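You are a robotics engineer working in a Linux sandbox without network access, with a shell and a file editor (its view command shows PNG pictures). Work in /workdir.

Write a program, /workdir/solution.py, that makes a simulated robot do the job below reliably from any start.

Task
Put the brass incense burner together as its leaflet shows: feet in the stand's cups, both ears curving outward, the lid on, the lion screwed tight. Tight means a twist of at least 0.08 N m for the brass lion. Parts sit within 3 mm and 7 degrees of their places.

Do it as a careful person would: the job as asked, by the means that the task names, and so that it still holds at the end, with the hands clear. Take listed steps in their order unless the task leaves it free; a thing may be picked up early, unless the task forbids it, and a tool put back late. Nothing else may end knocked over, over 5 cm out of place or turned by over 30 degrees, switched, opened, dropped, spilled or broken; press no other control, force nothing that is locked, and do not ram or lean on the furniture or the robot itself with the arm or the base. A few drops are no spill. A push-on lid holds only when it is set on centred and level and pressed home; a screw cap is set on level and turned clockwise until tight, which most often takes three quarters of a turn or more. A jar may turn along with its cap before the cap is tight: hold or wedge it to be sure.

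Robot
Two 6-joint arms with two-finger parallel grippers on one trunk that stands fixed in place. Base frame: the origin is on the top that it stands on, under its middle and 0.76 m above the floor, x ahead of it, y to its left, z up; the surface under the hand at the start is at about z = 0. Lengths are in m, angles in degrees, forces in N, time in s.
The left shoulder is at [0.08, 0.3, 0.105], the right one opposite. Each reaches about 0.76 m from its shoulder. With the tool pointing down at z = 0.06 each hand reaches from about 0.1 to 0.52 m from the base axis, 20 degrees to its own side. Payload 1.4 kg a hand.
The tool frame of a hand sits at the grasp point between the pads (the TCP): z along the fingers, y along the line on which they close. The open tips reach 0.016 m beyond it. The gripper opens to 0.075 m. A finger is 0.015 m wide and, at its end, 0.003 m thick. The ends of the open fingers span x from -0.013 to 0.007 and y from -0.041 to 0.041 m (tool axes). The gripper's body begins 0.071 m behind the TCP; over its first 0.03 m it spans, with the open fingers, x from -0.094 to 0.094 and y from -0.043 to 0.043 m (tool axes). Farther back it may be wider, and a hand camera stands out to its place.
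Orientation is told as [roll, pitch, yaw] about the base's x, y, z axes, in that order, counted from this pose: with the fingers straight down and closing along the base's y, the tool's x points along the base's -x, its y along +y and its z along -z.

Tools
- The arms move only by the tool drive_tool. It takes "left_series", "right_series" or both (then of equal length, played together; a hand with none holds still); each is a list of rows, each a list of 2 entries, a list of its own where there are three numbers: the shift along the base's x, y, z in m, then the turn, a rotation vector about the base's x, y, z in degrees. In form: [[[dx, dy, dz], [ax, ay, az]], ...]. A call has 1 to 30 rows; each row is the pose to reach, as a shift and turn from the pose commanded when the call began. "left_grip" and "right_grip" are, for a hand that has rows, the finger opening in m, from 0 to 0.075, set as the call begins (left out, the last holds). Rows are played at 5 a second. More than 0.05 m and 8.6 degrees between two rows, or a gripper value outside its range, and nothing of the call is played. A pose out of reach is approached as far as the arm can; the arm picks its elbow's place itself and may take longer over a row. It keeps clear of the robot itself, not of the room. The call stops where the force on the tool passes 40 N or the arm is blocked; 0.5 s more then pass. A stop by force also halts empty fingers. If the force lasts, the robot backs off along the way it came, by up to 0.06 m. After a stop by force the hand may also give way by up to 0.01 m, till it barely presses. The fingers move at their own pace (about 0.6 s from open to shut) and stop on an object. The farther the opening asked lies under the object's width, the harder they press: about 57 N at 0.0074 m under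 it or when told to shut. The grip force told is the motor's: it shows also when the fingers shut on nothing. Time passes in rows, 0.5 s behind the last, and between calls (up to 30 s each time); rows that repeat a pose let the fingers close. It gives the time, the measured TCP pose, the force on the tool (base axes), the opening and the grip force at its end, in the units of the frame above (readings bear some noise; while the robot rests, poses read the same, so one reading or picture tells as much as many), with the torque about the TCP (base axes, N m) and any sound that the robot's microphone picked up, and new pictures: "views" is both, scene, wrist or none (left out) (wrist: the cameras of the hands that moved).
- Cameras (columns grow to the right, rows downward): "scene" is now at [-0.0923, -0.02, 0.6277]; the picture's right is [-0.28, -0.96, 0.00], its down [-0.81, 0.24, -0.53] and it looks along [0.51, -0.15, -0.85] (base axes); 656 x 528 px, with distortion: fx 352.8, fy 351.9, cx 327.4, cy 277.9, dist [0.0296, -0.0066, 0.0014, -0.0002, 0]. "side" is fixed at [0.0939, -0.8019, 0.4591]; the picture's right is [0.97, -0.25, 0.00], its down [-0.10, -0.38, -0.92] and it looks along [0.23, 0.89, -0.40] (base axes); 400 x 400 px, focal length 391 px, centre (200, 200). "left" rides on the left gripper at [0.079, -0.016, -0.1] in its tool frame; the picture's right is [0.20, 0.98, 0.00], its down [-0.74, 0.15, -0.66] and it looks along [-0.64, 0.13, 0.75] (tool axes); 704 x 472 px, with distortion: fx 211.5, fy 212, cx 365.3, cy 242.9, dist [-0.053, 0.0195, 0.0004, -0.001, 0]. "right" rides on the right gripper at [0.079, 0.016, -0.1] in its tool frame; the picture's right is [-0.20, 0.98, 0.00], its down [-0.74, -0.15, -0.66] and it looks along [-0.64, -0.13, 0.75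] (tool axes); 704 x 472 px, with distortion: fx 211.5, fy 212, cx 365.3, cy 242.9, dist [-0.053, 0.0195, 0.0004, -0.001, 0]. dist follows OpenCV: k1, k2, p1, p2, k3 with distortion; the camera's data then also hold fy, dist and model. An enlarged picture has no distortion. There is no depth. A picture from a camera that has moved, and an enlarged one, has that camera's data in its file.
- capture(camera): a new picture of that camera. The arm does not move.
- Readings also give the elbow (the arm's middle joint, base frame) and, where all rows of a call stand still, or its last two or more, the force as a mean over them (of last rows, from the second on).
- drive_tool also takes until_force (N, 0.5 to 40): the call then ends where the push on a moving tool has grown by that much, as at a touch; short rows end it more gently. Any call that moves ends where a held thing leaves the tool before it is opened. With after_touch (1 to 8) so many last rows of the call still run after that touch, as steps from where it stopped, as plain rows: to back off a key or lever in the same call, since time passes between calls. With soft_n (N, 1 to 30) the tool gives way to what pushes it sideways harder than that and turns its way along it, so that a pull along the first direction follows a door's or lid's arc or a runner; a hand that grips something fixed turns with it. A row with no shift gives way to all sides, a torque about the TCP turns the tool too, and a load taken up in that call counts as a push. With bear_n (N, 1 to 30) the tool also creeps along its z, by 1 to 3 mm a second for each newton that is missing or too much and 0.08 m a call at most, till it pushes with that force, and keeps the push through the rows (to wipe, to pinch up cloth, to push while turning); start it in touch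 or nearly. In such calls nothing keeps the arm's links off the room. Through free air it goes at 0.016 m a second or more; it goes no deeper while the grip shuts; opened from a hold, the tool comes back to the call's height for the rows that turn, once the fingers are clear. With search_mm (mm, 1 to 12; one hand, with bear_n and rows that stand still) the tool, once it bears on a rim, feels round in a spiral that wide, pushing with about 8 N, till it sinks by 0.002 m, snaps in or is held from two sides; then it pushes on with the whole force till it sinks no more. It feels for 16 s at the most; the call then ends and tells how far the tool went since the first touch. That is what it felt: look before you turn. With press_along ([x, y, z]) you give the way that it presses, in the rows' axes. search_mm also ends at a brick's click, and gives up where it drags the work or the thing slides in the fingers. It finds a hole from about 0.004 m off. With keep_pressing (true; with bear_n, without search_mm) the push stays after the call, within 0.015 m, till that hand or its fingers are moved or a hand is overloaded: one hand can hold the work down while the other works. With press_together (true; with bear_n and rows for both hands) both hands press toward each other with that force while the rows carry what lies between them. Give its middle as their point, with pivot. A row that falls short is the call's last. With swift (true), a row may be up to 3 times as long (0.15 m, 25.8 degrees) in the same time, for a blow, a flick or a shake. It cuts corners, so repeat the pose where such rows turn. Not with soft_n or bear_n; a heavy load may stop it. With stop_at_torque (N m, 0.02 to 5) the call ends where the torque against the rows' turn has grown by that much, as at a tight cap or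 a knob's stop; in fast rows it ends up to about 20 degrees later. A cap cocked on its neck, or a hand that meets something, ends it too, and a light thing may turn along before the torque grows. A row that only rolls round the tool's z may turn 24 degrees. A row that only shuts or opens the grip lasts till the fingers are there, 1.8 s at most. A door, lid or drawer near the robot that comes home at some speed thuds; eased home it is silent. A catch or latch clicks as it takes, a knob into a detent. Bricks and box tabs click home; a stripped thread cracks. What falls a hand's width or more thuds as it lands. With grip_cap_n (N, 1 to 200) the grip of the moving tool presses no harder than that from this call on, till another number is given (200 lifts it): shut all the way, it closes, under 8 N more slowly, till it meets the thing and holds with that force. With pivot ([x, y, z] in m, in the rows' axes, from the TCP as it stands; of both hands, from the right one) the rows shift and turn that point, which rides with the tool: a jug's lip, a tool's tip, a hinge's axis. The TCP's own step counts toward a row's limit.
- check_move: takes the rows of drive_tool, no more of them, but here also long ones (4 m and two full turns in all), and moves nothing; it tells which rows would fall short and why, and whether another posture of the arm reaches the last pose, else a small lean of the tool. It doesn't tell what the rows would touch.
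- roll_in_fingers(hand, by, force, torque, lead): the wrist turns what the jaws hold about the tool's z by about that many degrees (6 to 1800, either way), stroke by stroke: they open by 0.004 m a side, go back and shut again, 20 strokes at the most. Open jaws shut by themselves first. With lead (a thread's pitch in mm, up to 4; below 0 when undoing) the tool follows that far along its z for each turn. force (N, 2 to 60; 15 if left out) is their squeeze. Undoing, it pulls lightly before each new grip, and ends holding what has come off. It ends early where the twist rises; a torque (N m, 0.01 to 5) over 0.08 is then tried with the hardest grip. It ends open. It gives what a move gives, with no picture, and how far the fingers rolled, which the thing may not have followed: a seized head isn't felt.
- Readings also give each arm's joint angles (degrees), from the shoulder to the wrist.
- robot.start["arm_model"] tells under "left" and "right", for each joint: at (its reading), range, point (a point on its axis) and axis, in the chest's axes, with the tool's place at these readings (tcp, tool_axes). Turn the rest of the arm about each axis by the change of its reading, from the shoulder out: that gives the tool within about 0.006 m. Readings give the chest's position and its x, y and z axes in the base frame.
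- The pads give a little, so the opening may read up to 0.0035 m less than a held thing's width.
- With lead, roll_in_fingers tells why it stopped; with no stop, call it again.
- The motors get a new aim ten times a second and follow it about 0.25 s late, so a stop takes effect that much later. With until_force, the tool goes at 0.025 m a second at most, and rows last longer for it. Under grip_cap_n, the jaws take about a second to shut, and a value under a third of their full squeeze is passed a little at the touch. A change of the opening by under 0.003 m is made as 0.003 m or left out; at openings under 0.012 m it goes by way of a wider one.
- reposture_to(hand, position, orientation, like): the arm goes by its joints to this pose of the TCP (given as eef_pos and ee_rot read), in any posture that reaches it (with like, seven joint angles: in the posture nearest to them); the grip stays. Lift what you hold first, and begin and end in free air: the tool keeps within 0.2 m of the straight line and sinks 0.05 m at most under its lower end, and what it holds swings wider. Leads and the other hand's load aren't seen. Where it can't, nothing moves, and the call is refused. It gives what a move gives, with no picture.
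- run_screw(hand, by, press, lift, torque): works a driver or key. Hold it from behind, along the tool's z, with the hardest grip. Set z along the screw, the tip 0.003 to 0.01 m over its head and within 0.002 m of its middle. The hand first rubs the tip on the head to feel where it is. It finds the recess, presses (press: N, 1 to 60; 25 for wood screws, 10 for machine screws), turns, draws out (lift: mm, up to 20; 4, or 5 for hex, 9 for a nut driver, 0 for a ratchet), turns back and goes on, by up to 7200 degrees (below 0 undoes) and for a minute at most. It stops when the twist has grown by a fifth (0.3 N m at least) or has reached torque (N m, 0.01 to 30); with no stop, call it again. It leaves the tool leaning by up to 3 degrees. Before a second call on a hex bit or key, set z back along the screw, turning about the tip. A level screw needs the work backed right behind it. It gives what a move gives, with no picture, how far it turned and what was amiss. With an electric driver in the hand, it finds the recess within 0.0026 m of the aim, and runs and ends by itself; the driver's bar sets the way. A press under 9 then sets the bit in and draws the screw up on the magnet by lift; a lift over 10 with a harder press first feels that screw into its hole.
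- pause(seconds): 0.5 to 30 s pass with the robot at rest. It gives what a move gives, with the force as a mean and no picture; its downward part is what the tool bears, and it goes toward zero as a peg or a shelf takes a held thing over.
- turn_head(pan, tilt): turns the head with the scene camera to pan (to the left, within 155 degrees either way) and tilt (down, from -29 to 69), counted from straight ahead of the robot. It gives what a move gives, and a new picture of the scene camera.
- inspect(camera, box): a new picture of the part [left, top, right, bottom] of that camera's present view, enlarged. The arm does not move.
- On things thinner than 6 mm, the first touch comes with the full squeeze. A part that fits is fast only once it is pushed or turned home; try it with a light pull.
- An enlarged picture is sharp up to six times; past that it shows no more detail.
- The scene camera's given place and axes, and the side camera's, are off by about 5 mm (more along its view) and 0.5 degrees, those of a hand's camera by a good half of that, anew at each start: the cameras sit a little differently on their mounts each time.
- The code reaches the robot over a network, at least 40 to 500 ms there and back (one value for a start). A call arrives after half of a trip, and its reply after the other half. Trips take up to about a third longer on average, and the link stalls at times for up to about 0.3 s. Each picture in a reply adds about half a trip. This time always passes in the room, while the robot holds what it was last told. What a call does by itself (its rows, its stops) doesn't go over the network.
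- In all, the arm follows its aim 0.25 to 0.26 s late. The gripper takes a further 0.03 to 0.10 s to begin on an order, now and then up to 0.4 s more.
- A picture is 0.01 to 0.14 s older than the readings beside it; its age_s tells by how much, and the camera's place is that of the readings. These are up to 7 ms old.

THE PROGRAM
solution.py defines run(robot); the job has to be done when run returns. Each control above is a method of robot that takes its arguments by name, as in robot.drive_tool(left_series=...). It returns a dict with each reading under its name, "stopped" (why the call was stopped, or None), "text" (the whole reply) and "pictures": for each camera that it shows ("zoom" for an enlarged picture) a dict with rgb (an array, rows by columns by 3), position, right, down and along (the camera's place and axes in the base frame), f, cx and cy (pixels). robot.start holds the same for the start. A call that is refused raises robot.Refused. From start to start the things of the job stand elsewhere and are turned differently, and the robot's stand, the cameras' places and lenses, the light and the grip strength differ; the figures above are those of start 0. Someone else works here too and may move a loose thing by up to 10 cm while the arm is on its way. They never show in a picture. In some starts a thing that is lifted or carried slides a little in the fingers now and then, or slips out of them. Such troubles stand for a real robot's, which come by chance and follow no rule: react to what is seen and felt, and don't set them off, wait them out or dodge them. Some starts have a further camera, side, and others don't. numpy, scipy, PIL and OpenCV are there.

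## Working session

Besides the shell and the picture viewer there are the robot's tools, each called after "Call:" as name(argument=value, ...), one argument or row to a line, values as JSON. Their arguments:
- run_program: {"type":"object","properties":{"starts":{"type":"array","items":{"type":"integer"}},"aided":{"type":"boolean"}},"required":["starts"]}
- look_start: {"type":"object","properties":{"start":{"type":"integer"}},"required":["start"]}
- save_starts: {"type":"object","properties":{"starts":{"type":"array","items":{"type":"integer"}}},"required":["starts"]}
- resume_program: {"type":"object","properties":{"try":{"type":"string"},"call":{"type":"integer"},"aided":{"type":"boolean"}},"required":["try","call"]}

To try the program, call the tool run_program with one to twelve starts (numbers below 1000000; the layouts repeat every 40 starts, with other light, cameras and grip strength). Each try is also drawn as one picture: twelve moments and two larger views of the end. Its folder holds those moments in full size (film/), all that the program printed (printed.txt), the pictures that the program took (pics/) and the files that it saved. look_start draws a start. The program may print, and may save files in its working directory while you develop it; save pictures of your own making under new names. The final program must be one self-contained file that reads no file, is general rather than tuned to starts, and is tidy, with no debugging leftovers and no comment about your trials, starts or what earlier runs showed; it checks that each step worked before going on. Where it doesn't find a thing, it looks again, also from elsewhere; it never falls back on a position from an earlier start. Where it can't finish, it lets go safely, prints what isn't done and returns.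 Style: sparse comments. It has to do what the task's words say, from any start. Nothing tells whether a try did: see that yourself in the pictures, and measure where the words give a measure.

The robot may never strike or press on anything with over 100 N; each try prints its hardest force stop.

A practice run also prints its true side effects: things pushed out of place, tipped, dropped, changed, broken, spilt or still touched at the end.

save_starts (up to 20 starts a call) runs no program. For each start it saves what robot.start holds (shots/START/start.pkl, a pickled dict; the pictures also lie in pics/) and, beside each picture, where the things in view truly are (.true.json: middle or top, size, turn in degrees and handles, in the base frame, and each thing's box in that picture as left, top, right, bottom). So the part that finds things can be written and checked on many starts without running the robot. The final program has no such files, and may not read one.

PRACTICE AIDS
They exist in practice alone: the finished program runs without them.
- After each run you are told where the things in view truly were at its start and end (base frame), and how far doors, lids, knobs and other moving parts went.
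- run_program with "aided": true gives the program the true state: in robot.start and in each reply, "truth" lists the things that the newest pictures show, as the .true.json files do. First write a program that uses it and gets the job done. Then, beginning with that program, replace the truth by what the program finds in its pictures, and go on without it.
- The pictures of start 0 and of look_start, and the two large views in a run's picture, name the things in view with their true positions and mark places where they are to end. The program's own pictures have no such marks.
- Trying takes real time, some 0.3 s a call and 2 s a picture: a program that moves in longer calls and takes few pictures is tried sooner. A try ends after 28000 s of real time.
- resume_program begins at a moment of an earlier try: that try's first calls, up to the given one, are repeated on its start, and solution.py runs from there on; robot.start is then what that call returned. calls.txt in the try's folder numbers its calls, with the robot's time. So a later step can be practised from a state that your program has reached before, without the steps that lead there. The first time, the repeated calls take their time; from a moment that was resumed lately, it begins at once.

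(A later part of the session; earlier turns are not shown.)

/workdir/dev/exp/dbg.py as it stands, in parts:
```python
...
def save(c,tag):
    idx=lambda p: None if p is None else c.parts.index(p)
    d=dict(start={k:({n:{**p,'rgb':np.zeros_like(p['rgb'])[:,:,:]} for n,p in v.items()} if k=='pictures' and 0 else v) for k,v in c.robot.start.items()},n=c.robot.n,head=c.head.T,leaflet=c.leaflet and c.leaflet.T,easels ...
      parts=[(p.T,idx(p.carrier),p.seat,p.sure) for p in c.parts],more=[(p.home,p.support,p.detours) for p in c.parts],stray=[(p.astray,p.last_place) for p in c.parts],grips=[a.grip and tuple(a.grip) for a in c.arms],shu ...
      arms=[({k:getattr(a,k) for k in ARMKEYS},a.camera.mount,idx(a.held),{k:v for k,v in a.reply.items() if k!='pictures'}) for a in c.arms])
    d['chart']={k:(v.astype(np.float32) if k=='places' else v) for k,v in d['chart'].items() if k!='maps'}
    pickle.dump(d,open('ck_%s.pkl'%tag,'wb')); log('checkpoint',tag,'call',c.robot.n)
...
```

Call:
run_program(
  starts=[246,247,284,248,249,250,251,252,253,255,256,257],
)

```text
start 246: the program ran to its end; ended at 1670 s after 745 calls; force stops 0; side effects: none; picture: runs/063_start246/film.png
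truly, at the start (base frame, m): burner stand middle [0.323, 0.04, 0.017], turned -47.0 degrees; burner bowl middle [0.344, -0.179, 0.052], turned -56.0 degrees; burner lid middle [0.288, 0.196, 0.025], turned 55.0 degrees; burner ear middle [0.203, 0.052, 0.012], turned 125.0 degrees; burner ear middle [0.462, -0.107, 0.053], turned 37.0 degrees; brass lion middle [0.232, -0.069, 0.01], turned -27.0 degrees; burner leaflet middle [0.524, 0.185, 0.133], turned -45.0 degrees; wooden ear block middle [0.429, -0.088, 0.014], turned -53.0 degrees; sweets box leaflet middle [0.637, 0.397, 0.133], turned 135.0 degrees; dining chair middle [0.526, -0.242, -0.342], turned -132.0 degrees
truly, at the end (base frame, m): burner stand middle [0.323, 0.04, 0.017], turned -47.0 degrees; burner bowl middle [0.324, 0.04, 0.078], turned 73.0 degrees; burner lid middle [0.324, 0.041, 0.148], turned 67.0 degrees; burner ear middle [0.303, -0.029, 0.128], turned -107.0 degrees; burner ear middle [0.345, 0.11, 0.128], turned 73.0 degrees; brass lion middle [0.119, -0.224, 0.01], turned 105.0 degrees
Trying again: stopped in row 8 (right hand): the held thing left the tool; the commanded pose is now the measured one
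Trying again: there is no way to move the lion
Trying again: there is no way to move the lion
Trying again: there is no way to move the lion
Trying again: the left arm did not get there
Trying again: the left arm did not get there
Trying again: there is no way to move the lion
Trying again: there is no way to move the lion
Trying again: there is no way to move the lion
Trying again: there is no way to move the lion
Trying again: there is no way to move the lion
Trying again: there is no way to move the lion
Trying again: there is no way to move the lion
Trying again: there is no way to move the lion
Trying again: there is no way to move the lion
Trying again: there is no way to move the lion
Trying again: there is no way to move the lion
Trying again: the left arm did not get there
Trying again: the left arm did not get there
Trying again: the left arm did not get there
Not done: the lion is not in its place; the lion is not screwed tight

start 247: the program ran to its end; ended at 1076 s after 566 calls; force stops 0; side effects: none; picture: runs/063_start247/film.png
truly, at the start (base frame, m): burner stand middle [0.347, -0.005, 0.017], turned -41.0 degrees; burner bowl middle [0.353, -0.262, 0.052], turned -42.0 degrees; burner lid middle [0.257, 0.103, 0.025], turned -105.0 degrees; burner ear middle [0.471, -0.135, 0.053], turned 70.0 degrees; burner ear middle [0.179, -0.004, 0.012], turned -54.0 degrees; brass lion middle [0.219, -0.089, 0.01], turned -31.0 degrees; wooden ear block middle [0.499, -0.161, 0.014], turned -20.0 degrees; burner leaflet middle [0.522, 0.112, 0.133], turned -45.0 degrees; sweets box leaflet middle [0.637, 0.326, 0.133], turned 135.0 degrees; dining chair middle [0.526, -0.313, -0.342], turned -132.0 degrees
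truly, at the end (base frame, m): burner stand middle [0.347, -0.005, 0.017], turned -41.0 degrees; burner bowl middle [0.347, -0.005, 0.078], turned 78.0 degrees; burner lid middle [0.347, -0.004, 0.148], turned 124.0 degrees; burner ear middle [0.362, 0.066, 0.128], turned 78.0 degrees; burner ear middle [0.333, -0.076, 0.128], turned -102.0 degrees; brass lion middle [0.345, -0.003, 0.189], turned 51.0 degrees; fish sauce bottle cap middle [-0.12, -0.163, 0.264], turned 155.0 degrees; fish sauce bottle middle [-0.12, -0.163, 0.134], turned 155.0 degrees
The burner is assembled.

start 284: the program ran to its end; ended at 1113 s after 569 calls; force stops 0; side effects: none; picture: runs/063_start284/film.png
truly, at the start (base frame, m): burner stand middle [0.332, -0.035, 0.017], turned -45.0 degrees; burner bowl middle [0.389, -0.239, 0.052], turned -19.0 degrees; burner lid middle [0.246, 0.066, 0.025], turned 166.0 degrees; burner ear middle [0.206, -0.061, 0.012], turned -33.0 degrees; burner ear middle [0.565, -0.147, 0.053], turned 38.0 degrees; brass lion middle [0.383, 0.055, 0.01], turned 94.0 degrees; wooden ear block middle [0.532, -0.129, 0.014], turned -52.0 degrees; burner leaflet middle [0.522, 0.112, 0.133], turned -45.0 degrees; sweets box leaflet middle [0.637, 0.326, 0.133], turned 135.0 degrees; dining chair middle [0.526, -0.313, -0.342], turned -132.0 degrees
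truly, at the end (base frame, m): burner stand middle [0.332, -0.035, 0.017], turned -45.0 degrees; burner bowl middle [0.332, -0.035, 0.078], turned 74.0 degrees; burner lid middle [0.332, -0.035, 0.148], turned 32.0 degrees; burner ear middle [0.312, -0.105, 0.128], turned -106.0 degrees; burner ear middle [0.352, 0.034, 0.128], turned 74.0 degrees; brass lion middle [0.33, -0.034, 0.189], turned 46.0 degrees; fish sauce bottle cap middle [-0.12, -0.163, 0.264], turned 155.0 degrees; fish sauce bottle middle [-0.12, -0.163, 0.134], turned 155.0 degrees
The burner is assembled.

start 248: the program ran to its end; ended at 1241 s after 574 calls; force stops 0; side effects: none; picture: runs/063_start248/film.png
truly, at the start (base frame, m): burner stand middle [0.164, -0.101, 0.017], turned 164.0 degrees; burner bowl middle [0.391, -0.276, 0.052], turned -32.0 degrees; burner lid middle [0.252, 0.028, 0.025], turned -103.0 degrees; burner ear middle [0.463, -0.16, 0.053], turned 43.0 degrees; burner ear middle [0.342, -0.045, 0.012], turned 115.0 degrees; brass lion middle [0.245, -0.188, 0.023], turned -44.0 degrees; wooden ear block middle [0.476, -0.196, 0.014], turned -47.0 degrees; lotus seed dish middle [0.576, 0.527, 0.023], turned 145.0 degrees; burner leaflet middle [0.487, 0.077, 0.133], turned -45.0 degrees; sweets box leaflet middle [0.602, 0.291, 0.133], turned 135.0 degrees; dining chair middle [0.267, 0.568, -0.342], turned 45.0 degrees; dining chair middle [0.491, -0.348, -0.342], turned -132.0 degrees; sweets box lid middle [0.601, 0.707, 0.041], turned 135.0 degrees
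truly, at the end (base frame, m): burner stand middle [0.164, -0.101, 0.017], turned 164.0 degrees; burner bowl middle [0.164, -0.101, 0.078], turned -77.0 degrees; burner lid middle [0.164, -0.101, 0.148], turned -14.0 degrees; burner ear middle [0.148, -0.03, 0.128], turned 103.0 degrees; burner ear middle [0.181, -0.171, 0.128], turned -77.0 degrees; brass lion middle [0.163, -0.103, 0.189], turned 150.0 degrees; fish sauce bottle cap middle [-0.156, -0.198, 0.264], turned 155.0 degrees; fish sauce bottle middle [-0.156, -0.198, 0.134], turned 155.0 degrees
Trying again: the bowl has been moved
The burner is assembled.

start 249: the program ran to its end; ended at 1198 s after 560 calls; force stops 0; side effects: none; picture: runs/063_start249/film.png
truly, at the start (base frame, m): burner stand middle [0.137, -0.039, 0.017], turned 79.0 degrees; burner bowl middle [0.246, -0.286, 0.052], turned -53.0 degrees; burner lid middle [0.393, -0.052, 0.025], turned 71.0 degrees; burner ear middle [0.298, -0.067, 0.012], turned 14.0 degrees; burner ear middle [0.412, -0.277, 0.053], turned 5.0 degrees; brass lion middle [0.39, 0.054, 0.01], turned 35.0 degrees; wooden ear block middle [0.394, -0.243, 0.014], turned -85.0 degrees; burner leaflet middle [0.549, -0.14, 0.133], turned -90.0 degrees
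truly, at the end (base frame, m): burner stand middle [0.137, -0.039, 0.017], turned 79.0 degrees; burner bowl middle [0.138, -0.039, 0.078], turned 78.0 degrees; burner lid middle [0.138, -0.038, 0.148], turned -114.0 degrees; burner ear middle [0.123, -0.11, 0.128], turned -102.0 degrees; burner ear middle [0.152, 0.032, 0.128], turned 78.0 degrees; brass lion middle [0.139, -0.037, 0.189], turned -58.0 degrees; wooden ear block middle [0.394, -0.243, 0.014], turned -86.0 degrees; fish sauce bottle cap middle [-0.1, 0.12, 0.264], turned 110.0 degrees
Trying again: the bowl is not where it was expected
The burner is assembled.

start 250: the program ran to its end; ended at 1217 s after 597 calls; force stops 0; side effects: none; picture: runs/063_start250/film.png
truly, at the start (base frame, m): burner stand middle [0.332, 0.035, 0.017], turned -45.0 degrees; burner bowl middle [0.262, -0.164, 0.052], turned -41.0 degrees; burner lid middle [0.238, 0.125, 0.025], turned 141.0 degrees; burner ear middle [0.437, -0.037, 0.053], turned 65.0 degrees; burner ear middle [0.501, -0.067, 0.053], turned 65.0 degrees; brass lion middle [0.17, -0.036, 0.01], turned -107.0 degrees; burner leaflet middle [0.522, 0.183, 0.133], turned -45.0 degrees; wooden ear block middle [0.462, -0.066, 0.014], turned -25.0 degrees; sweets box leaflet middle [0.637, 0.397, 0.133], turned 135.0 degrees; dining chair middle [0.526, -0.242, -0.342], turned -132.0 degrees
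truly, at the end (base frame, m): burner stand middle [0.332, 0.035, 0.017], turned -45.0 degrees; burner bowl middle [0.333, 0.035, 0.078], turned 74.0 degrees; burner lid middle [0.332, 0.036, 0.148], turned -15.0 degrees; burner ear middle [0.313, -0.035, 0.128], turned -106.0 degrees; burner ear middle [0.352, 0.105, 0.128], turned 74.0 degrees; brass lion middle [0.331, 0.037, 0.189], turned 52.0 degrees
Trying again: the bowl is not where it was expected
The burner is assembled.

start 251: the program ran to its end; ended at 1290 s after 671 calls; force stops 0; side effects: none; picture: runs/063_start251/film.png
truly, at the start (base frame, m): burner stand middle [0.36, -0.11, 0.017], turned -90.0 degrees; burner bowl middle [0.181, -0.16, 0.052], turned -61.0 degrees; burner lid middle [0.35, 0.044, 0.025], turned 141.0 degrees; burner ear middle [0.412, -0.288, 0.053], turned -30.0 degrees; burner ear middle [0.443, -0.137, 0.012], turned 100.0 degrees; brass lion middle [0.21, -0.03, 0.01], turned 69.0 degrees; wooden ear block middle [0.381, -0.31, 0.014], turned -120.0 degrees; burner leaflet middle [0.599, -0.14, 0.133], turned -90.0 degrees; dining chair middle [0.301, -0.443, -0.342], turned -177.0 degrees; dining chair middle [0.19, 0.378, -0.342], turned 2.0 degrees
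truly, at the end (base frame, m): burner stand middle [0.36, -0.11, 0.017], turned -90.0 degrees; burner bowl middle [0.36, -0.111, 0.078], turned 29.0 degrees; burner lid middle [0.359, -0.111, 0.148], turned 49.0 degrees; burner ear middle [0.423, -0.075, 0.128], turned 29.0 degrees; burner ear middle [0.297, -0.146, 0.128], turned -151.0 degrees; brass lion middle [0.358, -0.112, 0.189], turned 128.0 degrees; wooden ear block middle [0.381, -0.311, 0.014], turned -120.0 degrees; fish sauce bottle cap middle [-0.05, 0.12, 0.264], turned 110.0 degrees; fish sauce bottle middle [-0.05, 0.12, 0.134], turned 110.0 degrees
Trying again: the ear is not where it was expected
Trying again: the ear is not where it was expected
Trying again: the ear is not where it was expected
Trying again: the ear is not where it was expected
The burner is assembled.

start 252: the program ran to its end; ended at 1029 s after 530 calls; force stops 0; side effects: none; picture: runs/063_start252/film.png
truly, at the start (base frame, m): burner stand middle [0.297, 0.071, 0.017], turned -45.0 degrees; burner bowl middle [0.385, -0.076, 0.052], turned -57.0 degrees; burner lid middle [0.226, 0.229, 0.025], turned -53.0 degrees; burner ear middle [0.25, -0.022, 0.012], turned -137.0 degrees; burner ear middle [0.499, -0.007, 0.053], turned 40.0 degrees; brass lion middle [0.149, 0.134, 0.01], turned 165.0 degrees; burner leaflet middle [0.487, 0.218, 0.133], turned -45.0 degrees; wooden ear block middle [0.465, 0.01, 0.014], turned -50.0 degrees; sweets box leaflet middle [0.602, 0.432, 0.133], turned 135.0 degrees; dining chair middle [0.491, -0.207, -0.342], turned -132.0 degrees
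truly, at the end (base frame, m): burner stand middle [0.297, 0.071, 0.017], turned -45.0 degrees; burner bowl middle [0.297, 0.071, 0.078], turned 74.0 degrees; burner lid middle [0.297, 0.072, 0.148], turned 173.0 degrees; burner ear middle [0.277, 0.001, 0.128], turned -106.0 degrees; burner ear middle [0.317, 0.14, 0.128], turned 74.0 degrees; brass lion middle [0.297, 0.073, 0.189], turned 6.0 degrees; burner leaflet middle [0.487, 0.218, 0.133], turned -45.0 degrees
The burner is assembled.

start 253: the program ran to its end; ended at 1226 s after 639 calls; force stops 0; side effects: none; picture: runs/063_start253/film.png
truly, at the start (base frame, m): burner stand middle [0.332, 0.035, 0.017], turned -45.0 degrees; burner bowl middle [0.349, -0.182, 0.052], turned -41.0 degrees; burner lid middle [0.281, 0.168, 0.025], turned -105.0 degrees; burner ear middle [0.236, -0.012, 0.012], turned -89.0 degrees; burner ear middle [0.487, -0.096, 0.053], turned 59.0 degrees; brass lion middle [0.2, 0.077, 0.01], turned -97.0 degrees; burner leaflet middle [0.522, 0.183, 0.133], turned -45.0 degrees; wooden ear block middle [0.449, -0.092, 0.014], turned -31.0 degrees; sweets box leaflet middle [0.637, 0.397, 0.133], turned 135.0 degrees; dining chair middle [0.526, -0.242, -0.342], turned -132.0 degrees
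truly, at the end (base frame, m): burner stand middle [0.332, 0.035, 0.017], turned -45.0 degrees; burner bowl middle [0.333, 0.035, 0.078], turned 75.0 degrees; burner lid middle [0.334, 0.036, 0.148], turned 175.0 degrees; burner ear middle [0.314, -0.035, 0.128], turned -105.0 degrees; burner ear middle [0.352, 0.105, 0.128], turned 75.0 degrees; brass lion middle [0.332, 0.036, 0.189], turned 91.0 degrees
Trying again: stopped in row 12 (right hand): the held thing left the tool; the commanded pose is now the measured one
Trying again: a pose is out of reach
The burner is assembled.

start 255: the program ran to its end; ended at 1160 s after 583 calls; force stops 0; side effects: none; picture: runs/063_start255/film.png
truly, at the start (base frame, m): burner stand middle [0.319, -0.034, 0.017], turned -46.0 degrees; burner bowl middle [0.399, -0.252, 0.052], turned -54.0 degrees; burner lid middle [0.249, 0.082, 0.025], turned 155.0 degrees; burner ear middle [0.475, -0.137, 0.053], turned 40.0 degrees; burner ear middle [0.52, -0.191, 0.053], turned 40.0 degrees; brass lion middle [0.201, 0.003, 0.01], turned -30.0 degrees; wooden ear block middle [0.486, -0.173, 0.014], turned -50.0 degrees; lotus seed dish middle [0.576, 0.527, 0.023], turned 145.0 degrees; burner leaflet middle [0.487, 0.077, 0.133], turned -45.0 degrees; sweets box leaflet middle [0.602, 0.291, 0.133], turned 135.0 degrees; dining chair middle [0.491, -0.348, -0.342], turned -132.0 degrees; dining chair middle [0.267, 0.568, -0.342], turned 45.0 degrees; sweets box lid middle [0.601, 0.707, 0.041], turned 135.0 degrees
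truly, at the end (base frame, m): burner stand middle [0.319, -0.034, 0.017], turned -46.0 degrees; burner bowl middle [0.319, -0.034, 0.078], turned 73.0 degrees; burner lid middle [0.318, -0.033, 0.148], turned 14.0 degrees; burner ear middle [0.298, -0.103, 0.128], turned -107.0 degrees; burner ear middle [0.34, 0.035, 0.128], turned 73.0 degrees; brass lion middle [0.317, -0.032, 0.189], turned 40.0 degrees; fish sauce bottle cap middle [-0.156, -0.198, 0.264], turned 155.0 degrees
The burner is assembled.

start 256: the program ran to its end; ended at 1045 s after 554 calls; force stops 0; side effects: none; picture: runs/063_start256/film.png
truly, at the start (base frame, m): burner stand middle [0.332, 0.035, 0.017], turned -45.0 degrees; burner bowl middle [0.34, -0.181, 0.052], turned -38.0 degrees; burner lid middle [0.308, 0.181, 0.025], turned -42.0 degrees; burner ear middle [0.225, -0.011, 0.012], turned -17.0 degrees; burner ear middle [0.514, -0.103, 0.053], turned 65.0 degrees; brass lion middle [0.18, 0.058, 0.01], turned 100.0 degrees; burner leaflet middle [0.523, 0.184, 0.133], turned -45.0 degrees; wooden ear block middle [0.476, -0.102, 0.014], turned -25.0 degrees; sweets box leaflet middle [0.637, 0.397, 0.133], turned 135.0 degrees; dining chair middle [0.526, -0.242, -0.342], turned -132.0 degrees
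truly, at the end (base frame, m): burner stand middle [0.332, 0.035, 0.017], turned -45.0 degrees; burner bowl middle [0.333, 0.036, 0.078], turned 74.0 degrees; burner lid middle [0.332, 0.035, 0.148], turned -175.0 degrees; burner ear middle [0.313, -0.034, 0.128], turned -106.0 degrees; burner ear middle [0.352, 0.106, 0.128], turned 74.0 degrees; brass lion middle [0.33, 0.035, 0.189], turned 93.0 degrees
Trying again: the lid is not where it was expected
The burner is assembled.

start 257: the program ran to its end; ended at 1112 s after 582 calls; force stops 0; side effects: none; picture: runs/063_start257/film.png
truly, at the start (base frame, m): burner stand middle [0.332, 0.035, 0.017], turned -45.0 degrees; burner bowl middle [0.312, -0.179, 0.052], turned -64.0 degrees; burner lid middle [0.23, 0.147, 0.025], turned 93.0 degrees; burner ear middle [0.508, -0.021, 0.053], turned 39.0 degrees; burner ear middle [0.552, -0.075, 0.053], turned 39.0 degrees; brass lion middle [0.187, 0.03, 0.01], turned 100.0 degrees; burner leaflet middle [0.525, 0.186, 0.133], turned -45.0 degrees; wooden ear block middle [0.518, -0.057, 0.014], turned -51.0 degrees; sweets box leaflet middle [0.637, 0.397, 0.133], turned 135.0 degrees; dining chair middle [0.526, -0.242, -0.342], turned -132.0 degrees
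truly, at the end (base frame, m): burner stand middle [0.332, 0.035, 0.017], turned -45.0 degrees; burner bowl middle [0.333, 0.036, 0.078], turned 75.0 degrees; burner lid middle [0.334, 0.035, 0.148], turned -54.0 degrees; burner ear middle [0.314, -0.034, 0.128], turned -105.0 degrees; burner ear middle [0.352, 0.106, 0.128], turned 75.0 degrees; brass lion middle [0.332, 0.035, 0.189], turned 92.0 degrees
Trying again: the bowl is not where it was expected
The burner is assembled.
```

View /workdir/runs/063_start246/film.png

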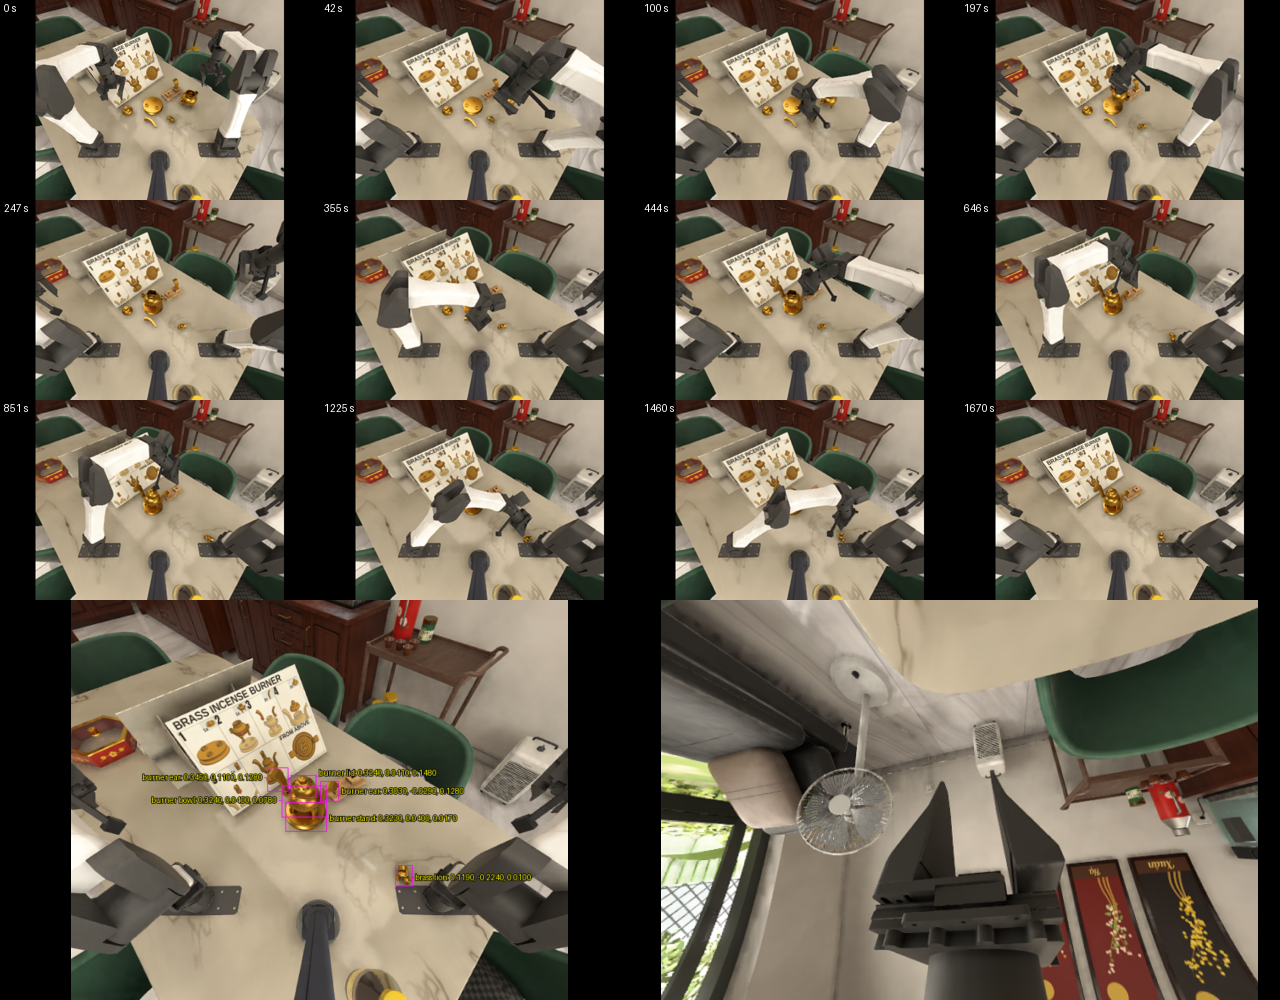

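```bash
cd /workdir/dev; cmp final_e.py ../solution.py && echo "solution is final_e"; cmp ../runs/063_start257/solution.py ../solution.py && echo "as run"; python3 - <<'EOF'
from PIL import Image, ImageDraw
S=[247,284,248,249,250,251,252,253,255,256,257]
M=Image.new('RGB',(4*400,3*320))
for k,s in enumerate(S):
    i=Image.open(f'/workdir/runs/063_start{s}/film.png').convert('RGB').crop((70,600,570,1000)).resize((400,320)); ImageDraw.Draw(i).text((4,4),str(s),fill=(255,0,0)); M.paste(i,(k%4*400,k//4*320))
M.save('/tmp/ends.png')
EOF
```

```text
solution is final_e
as run
```

View /tmp/ends.png

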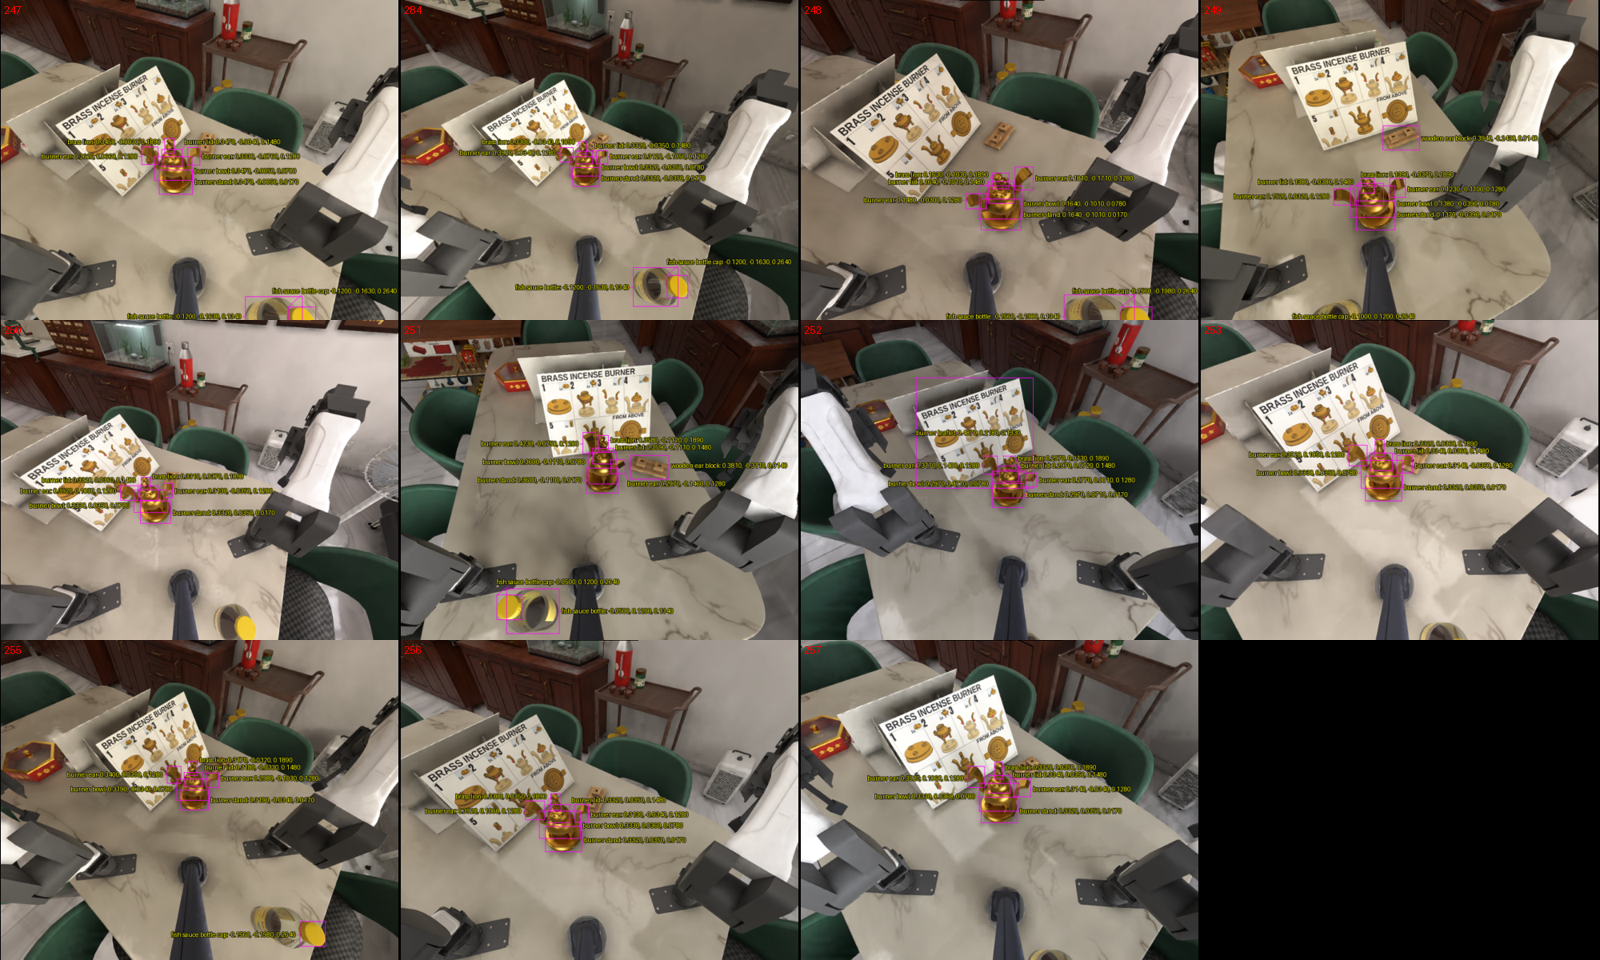

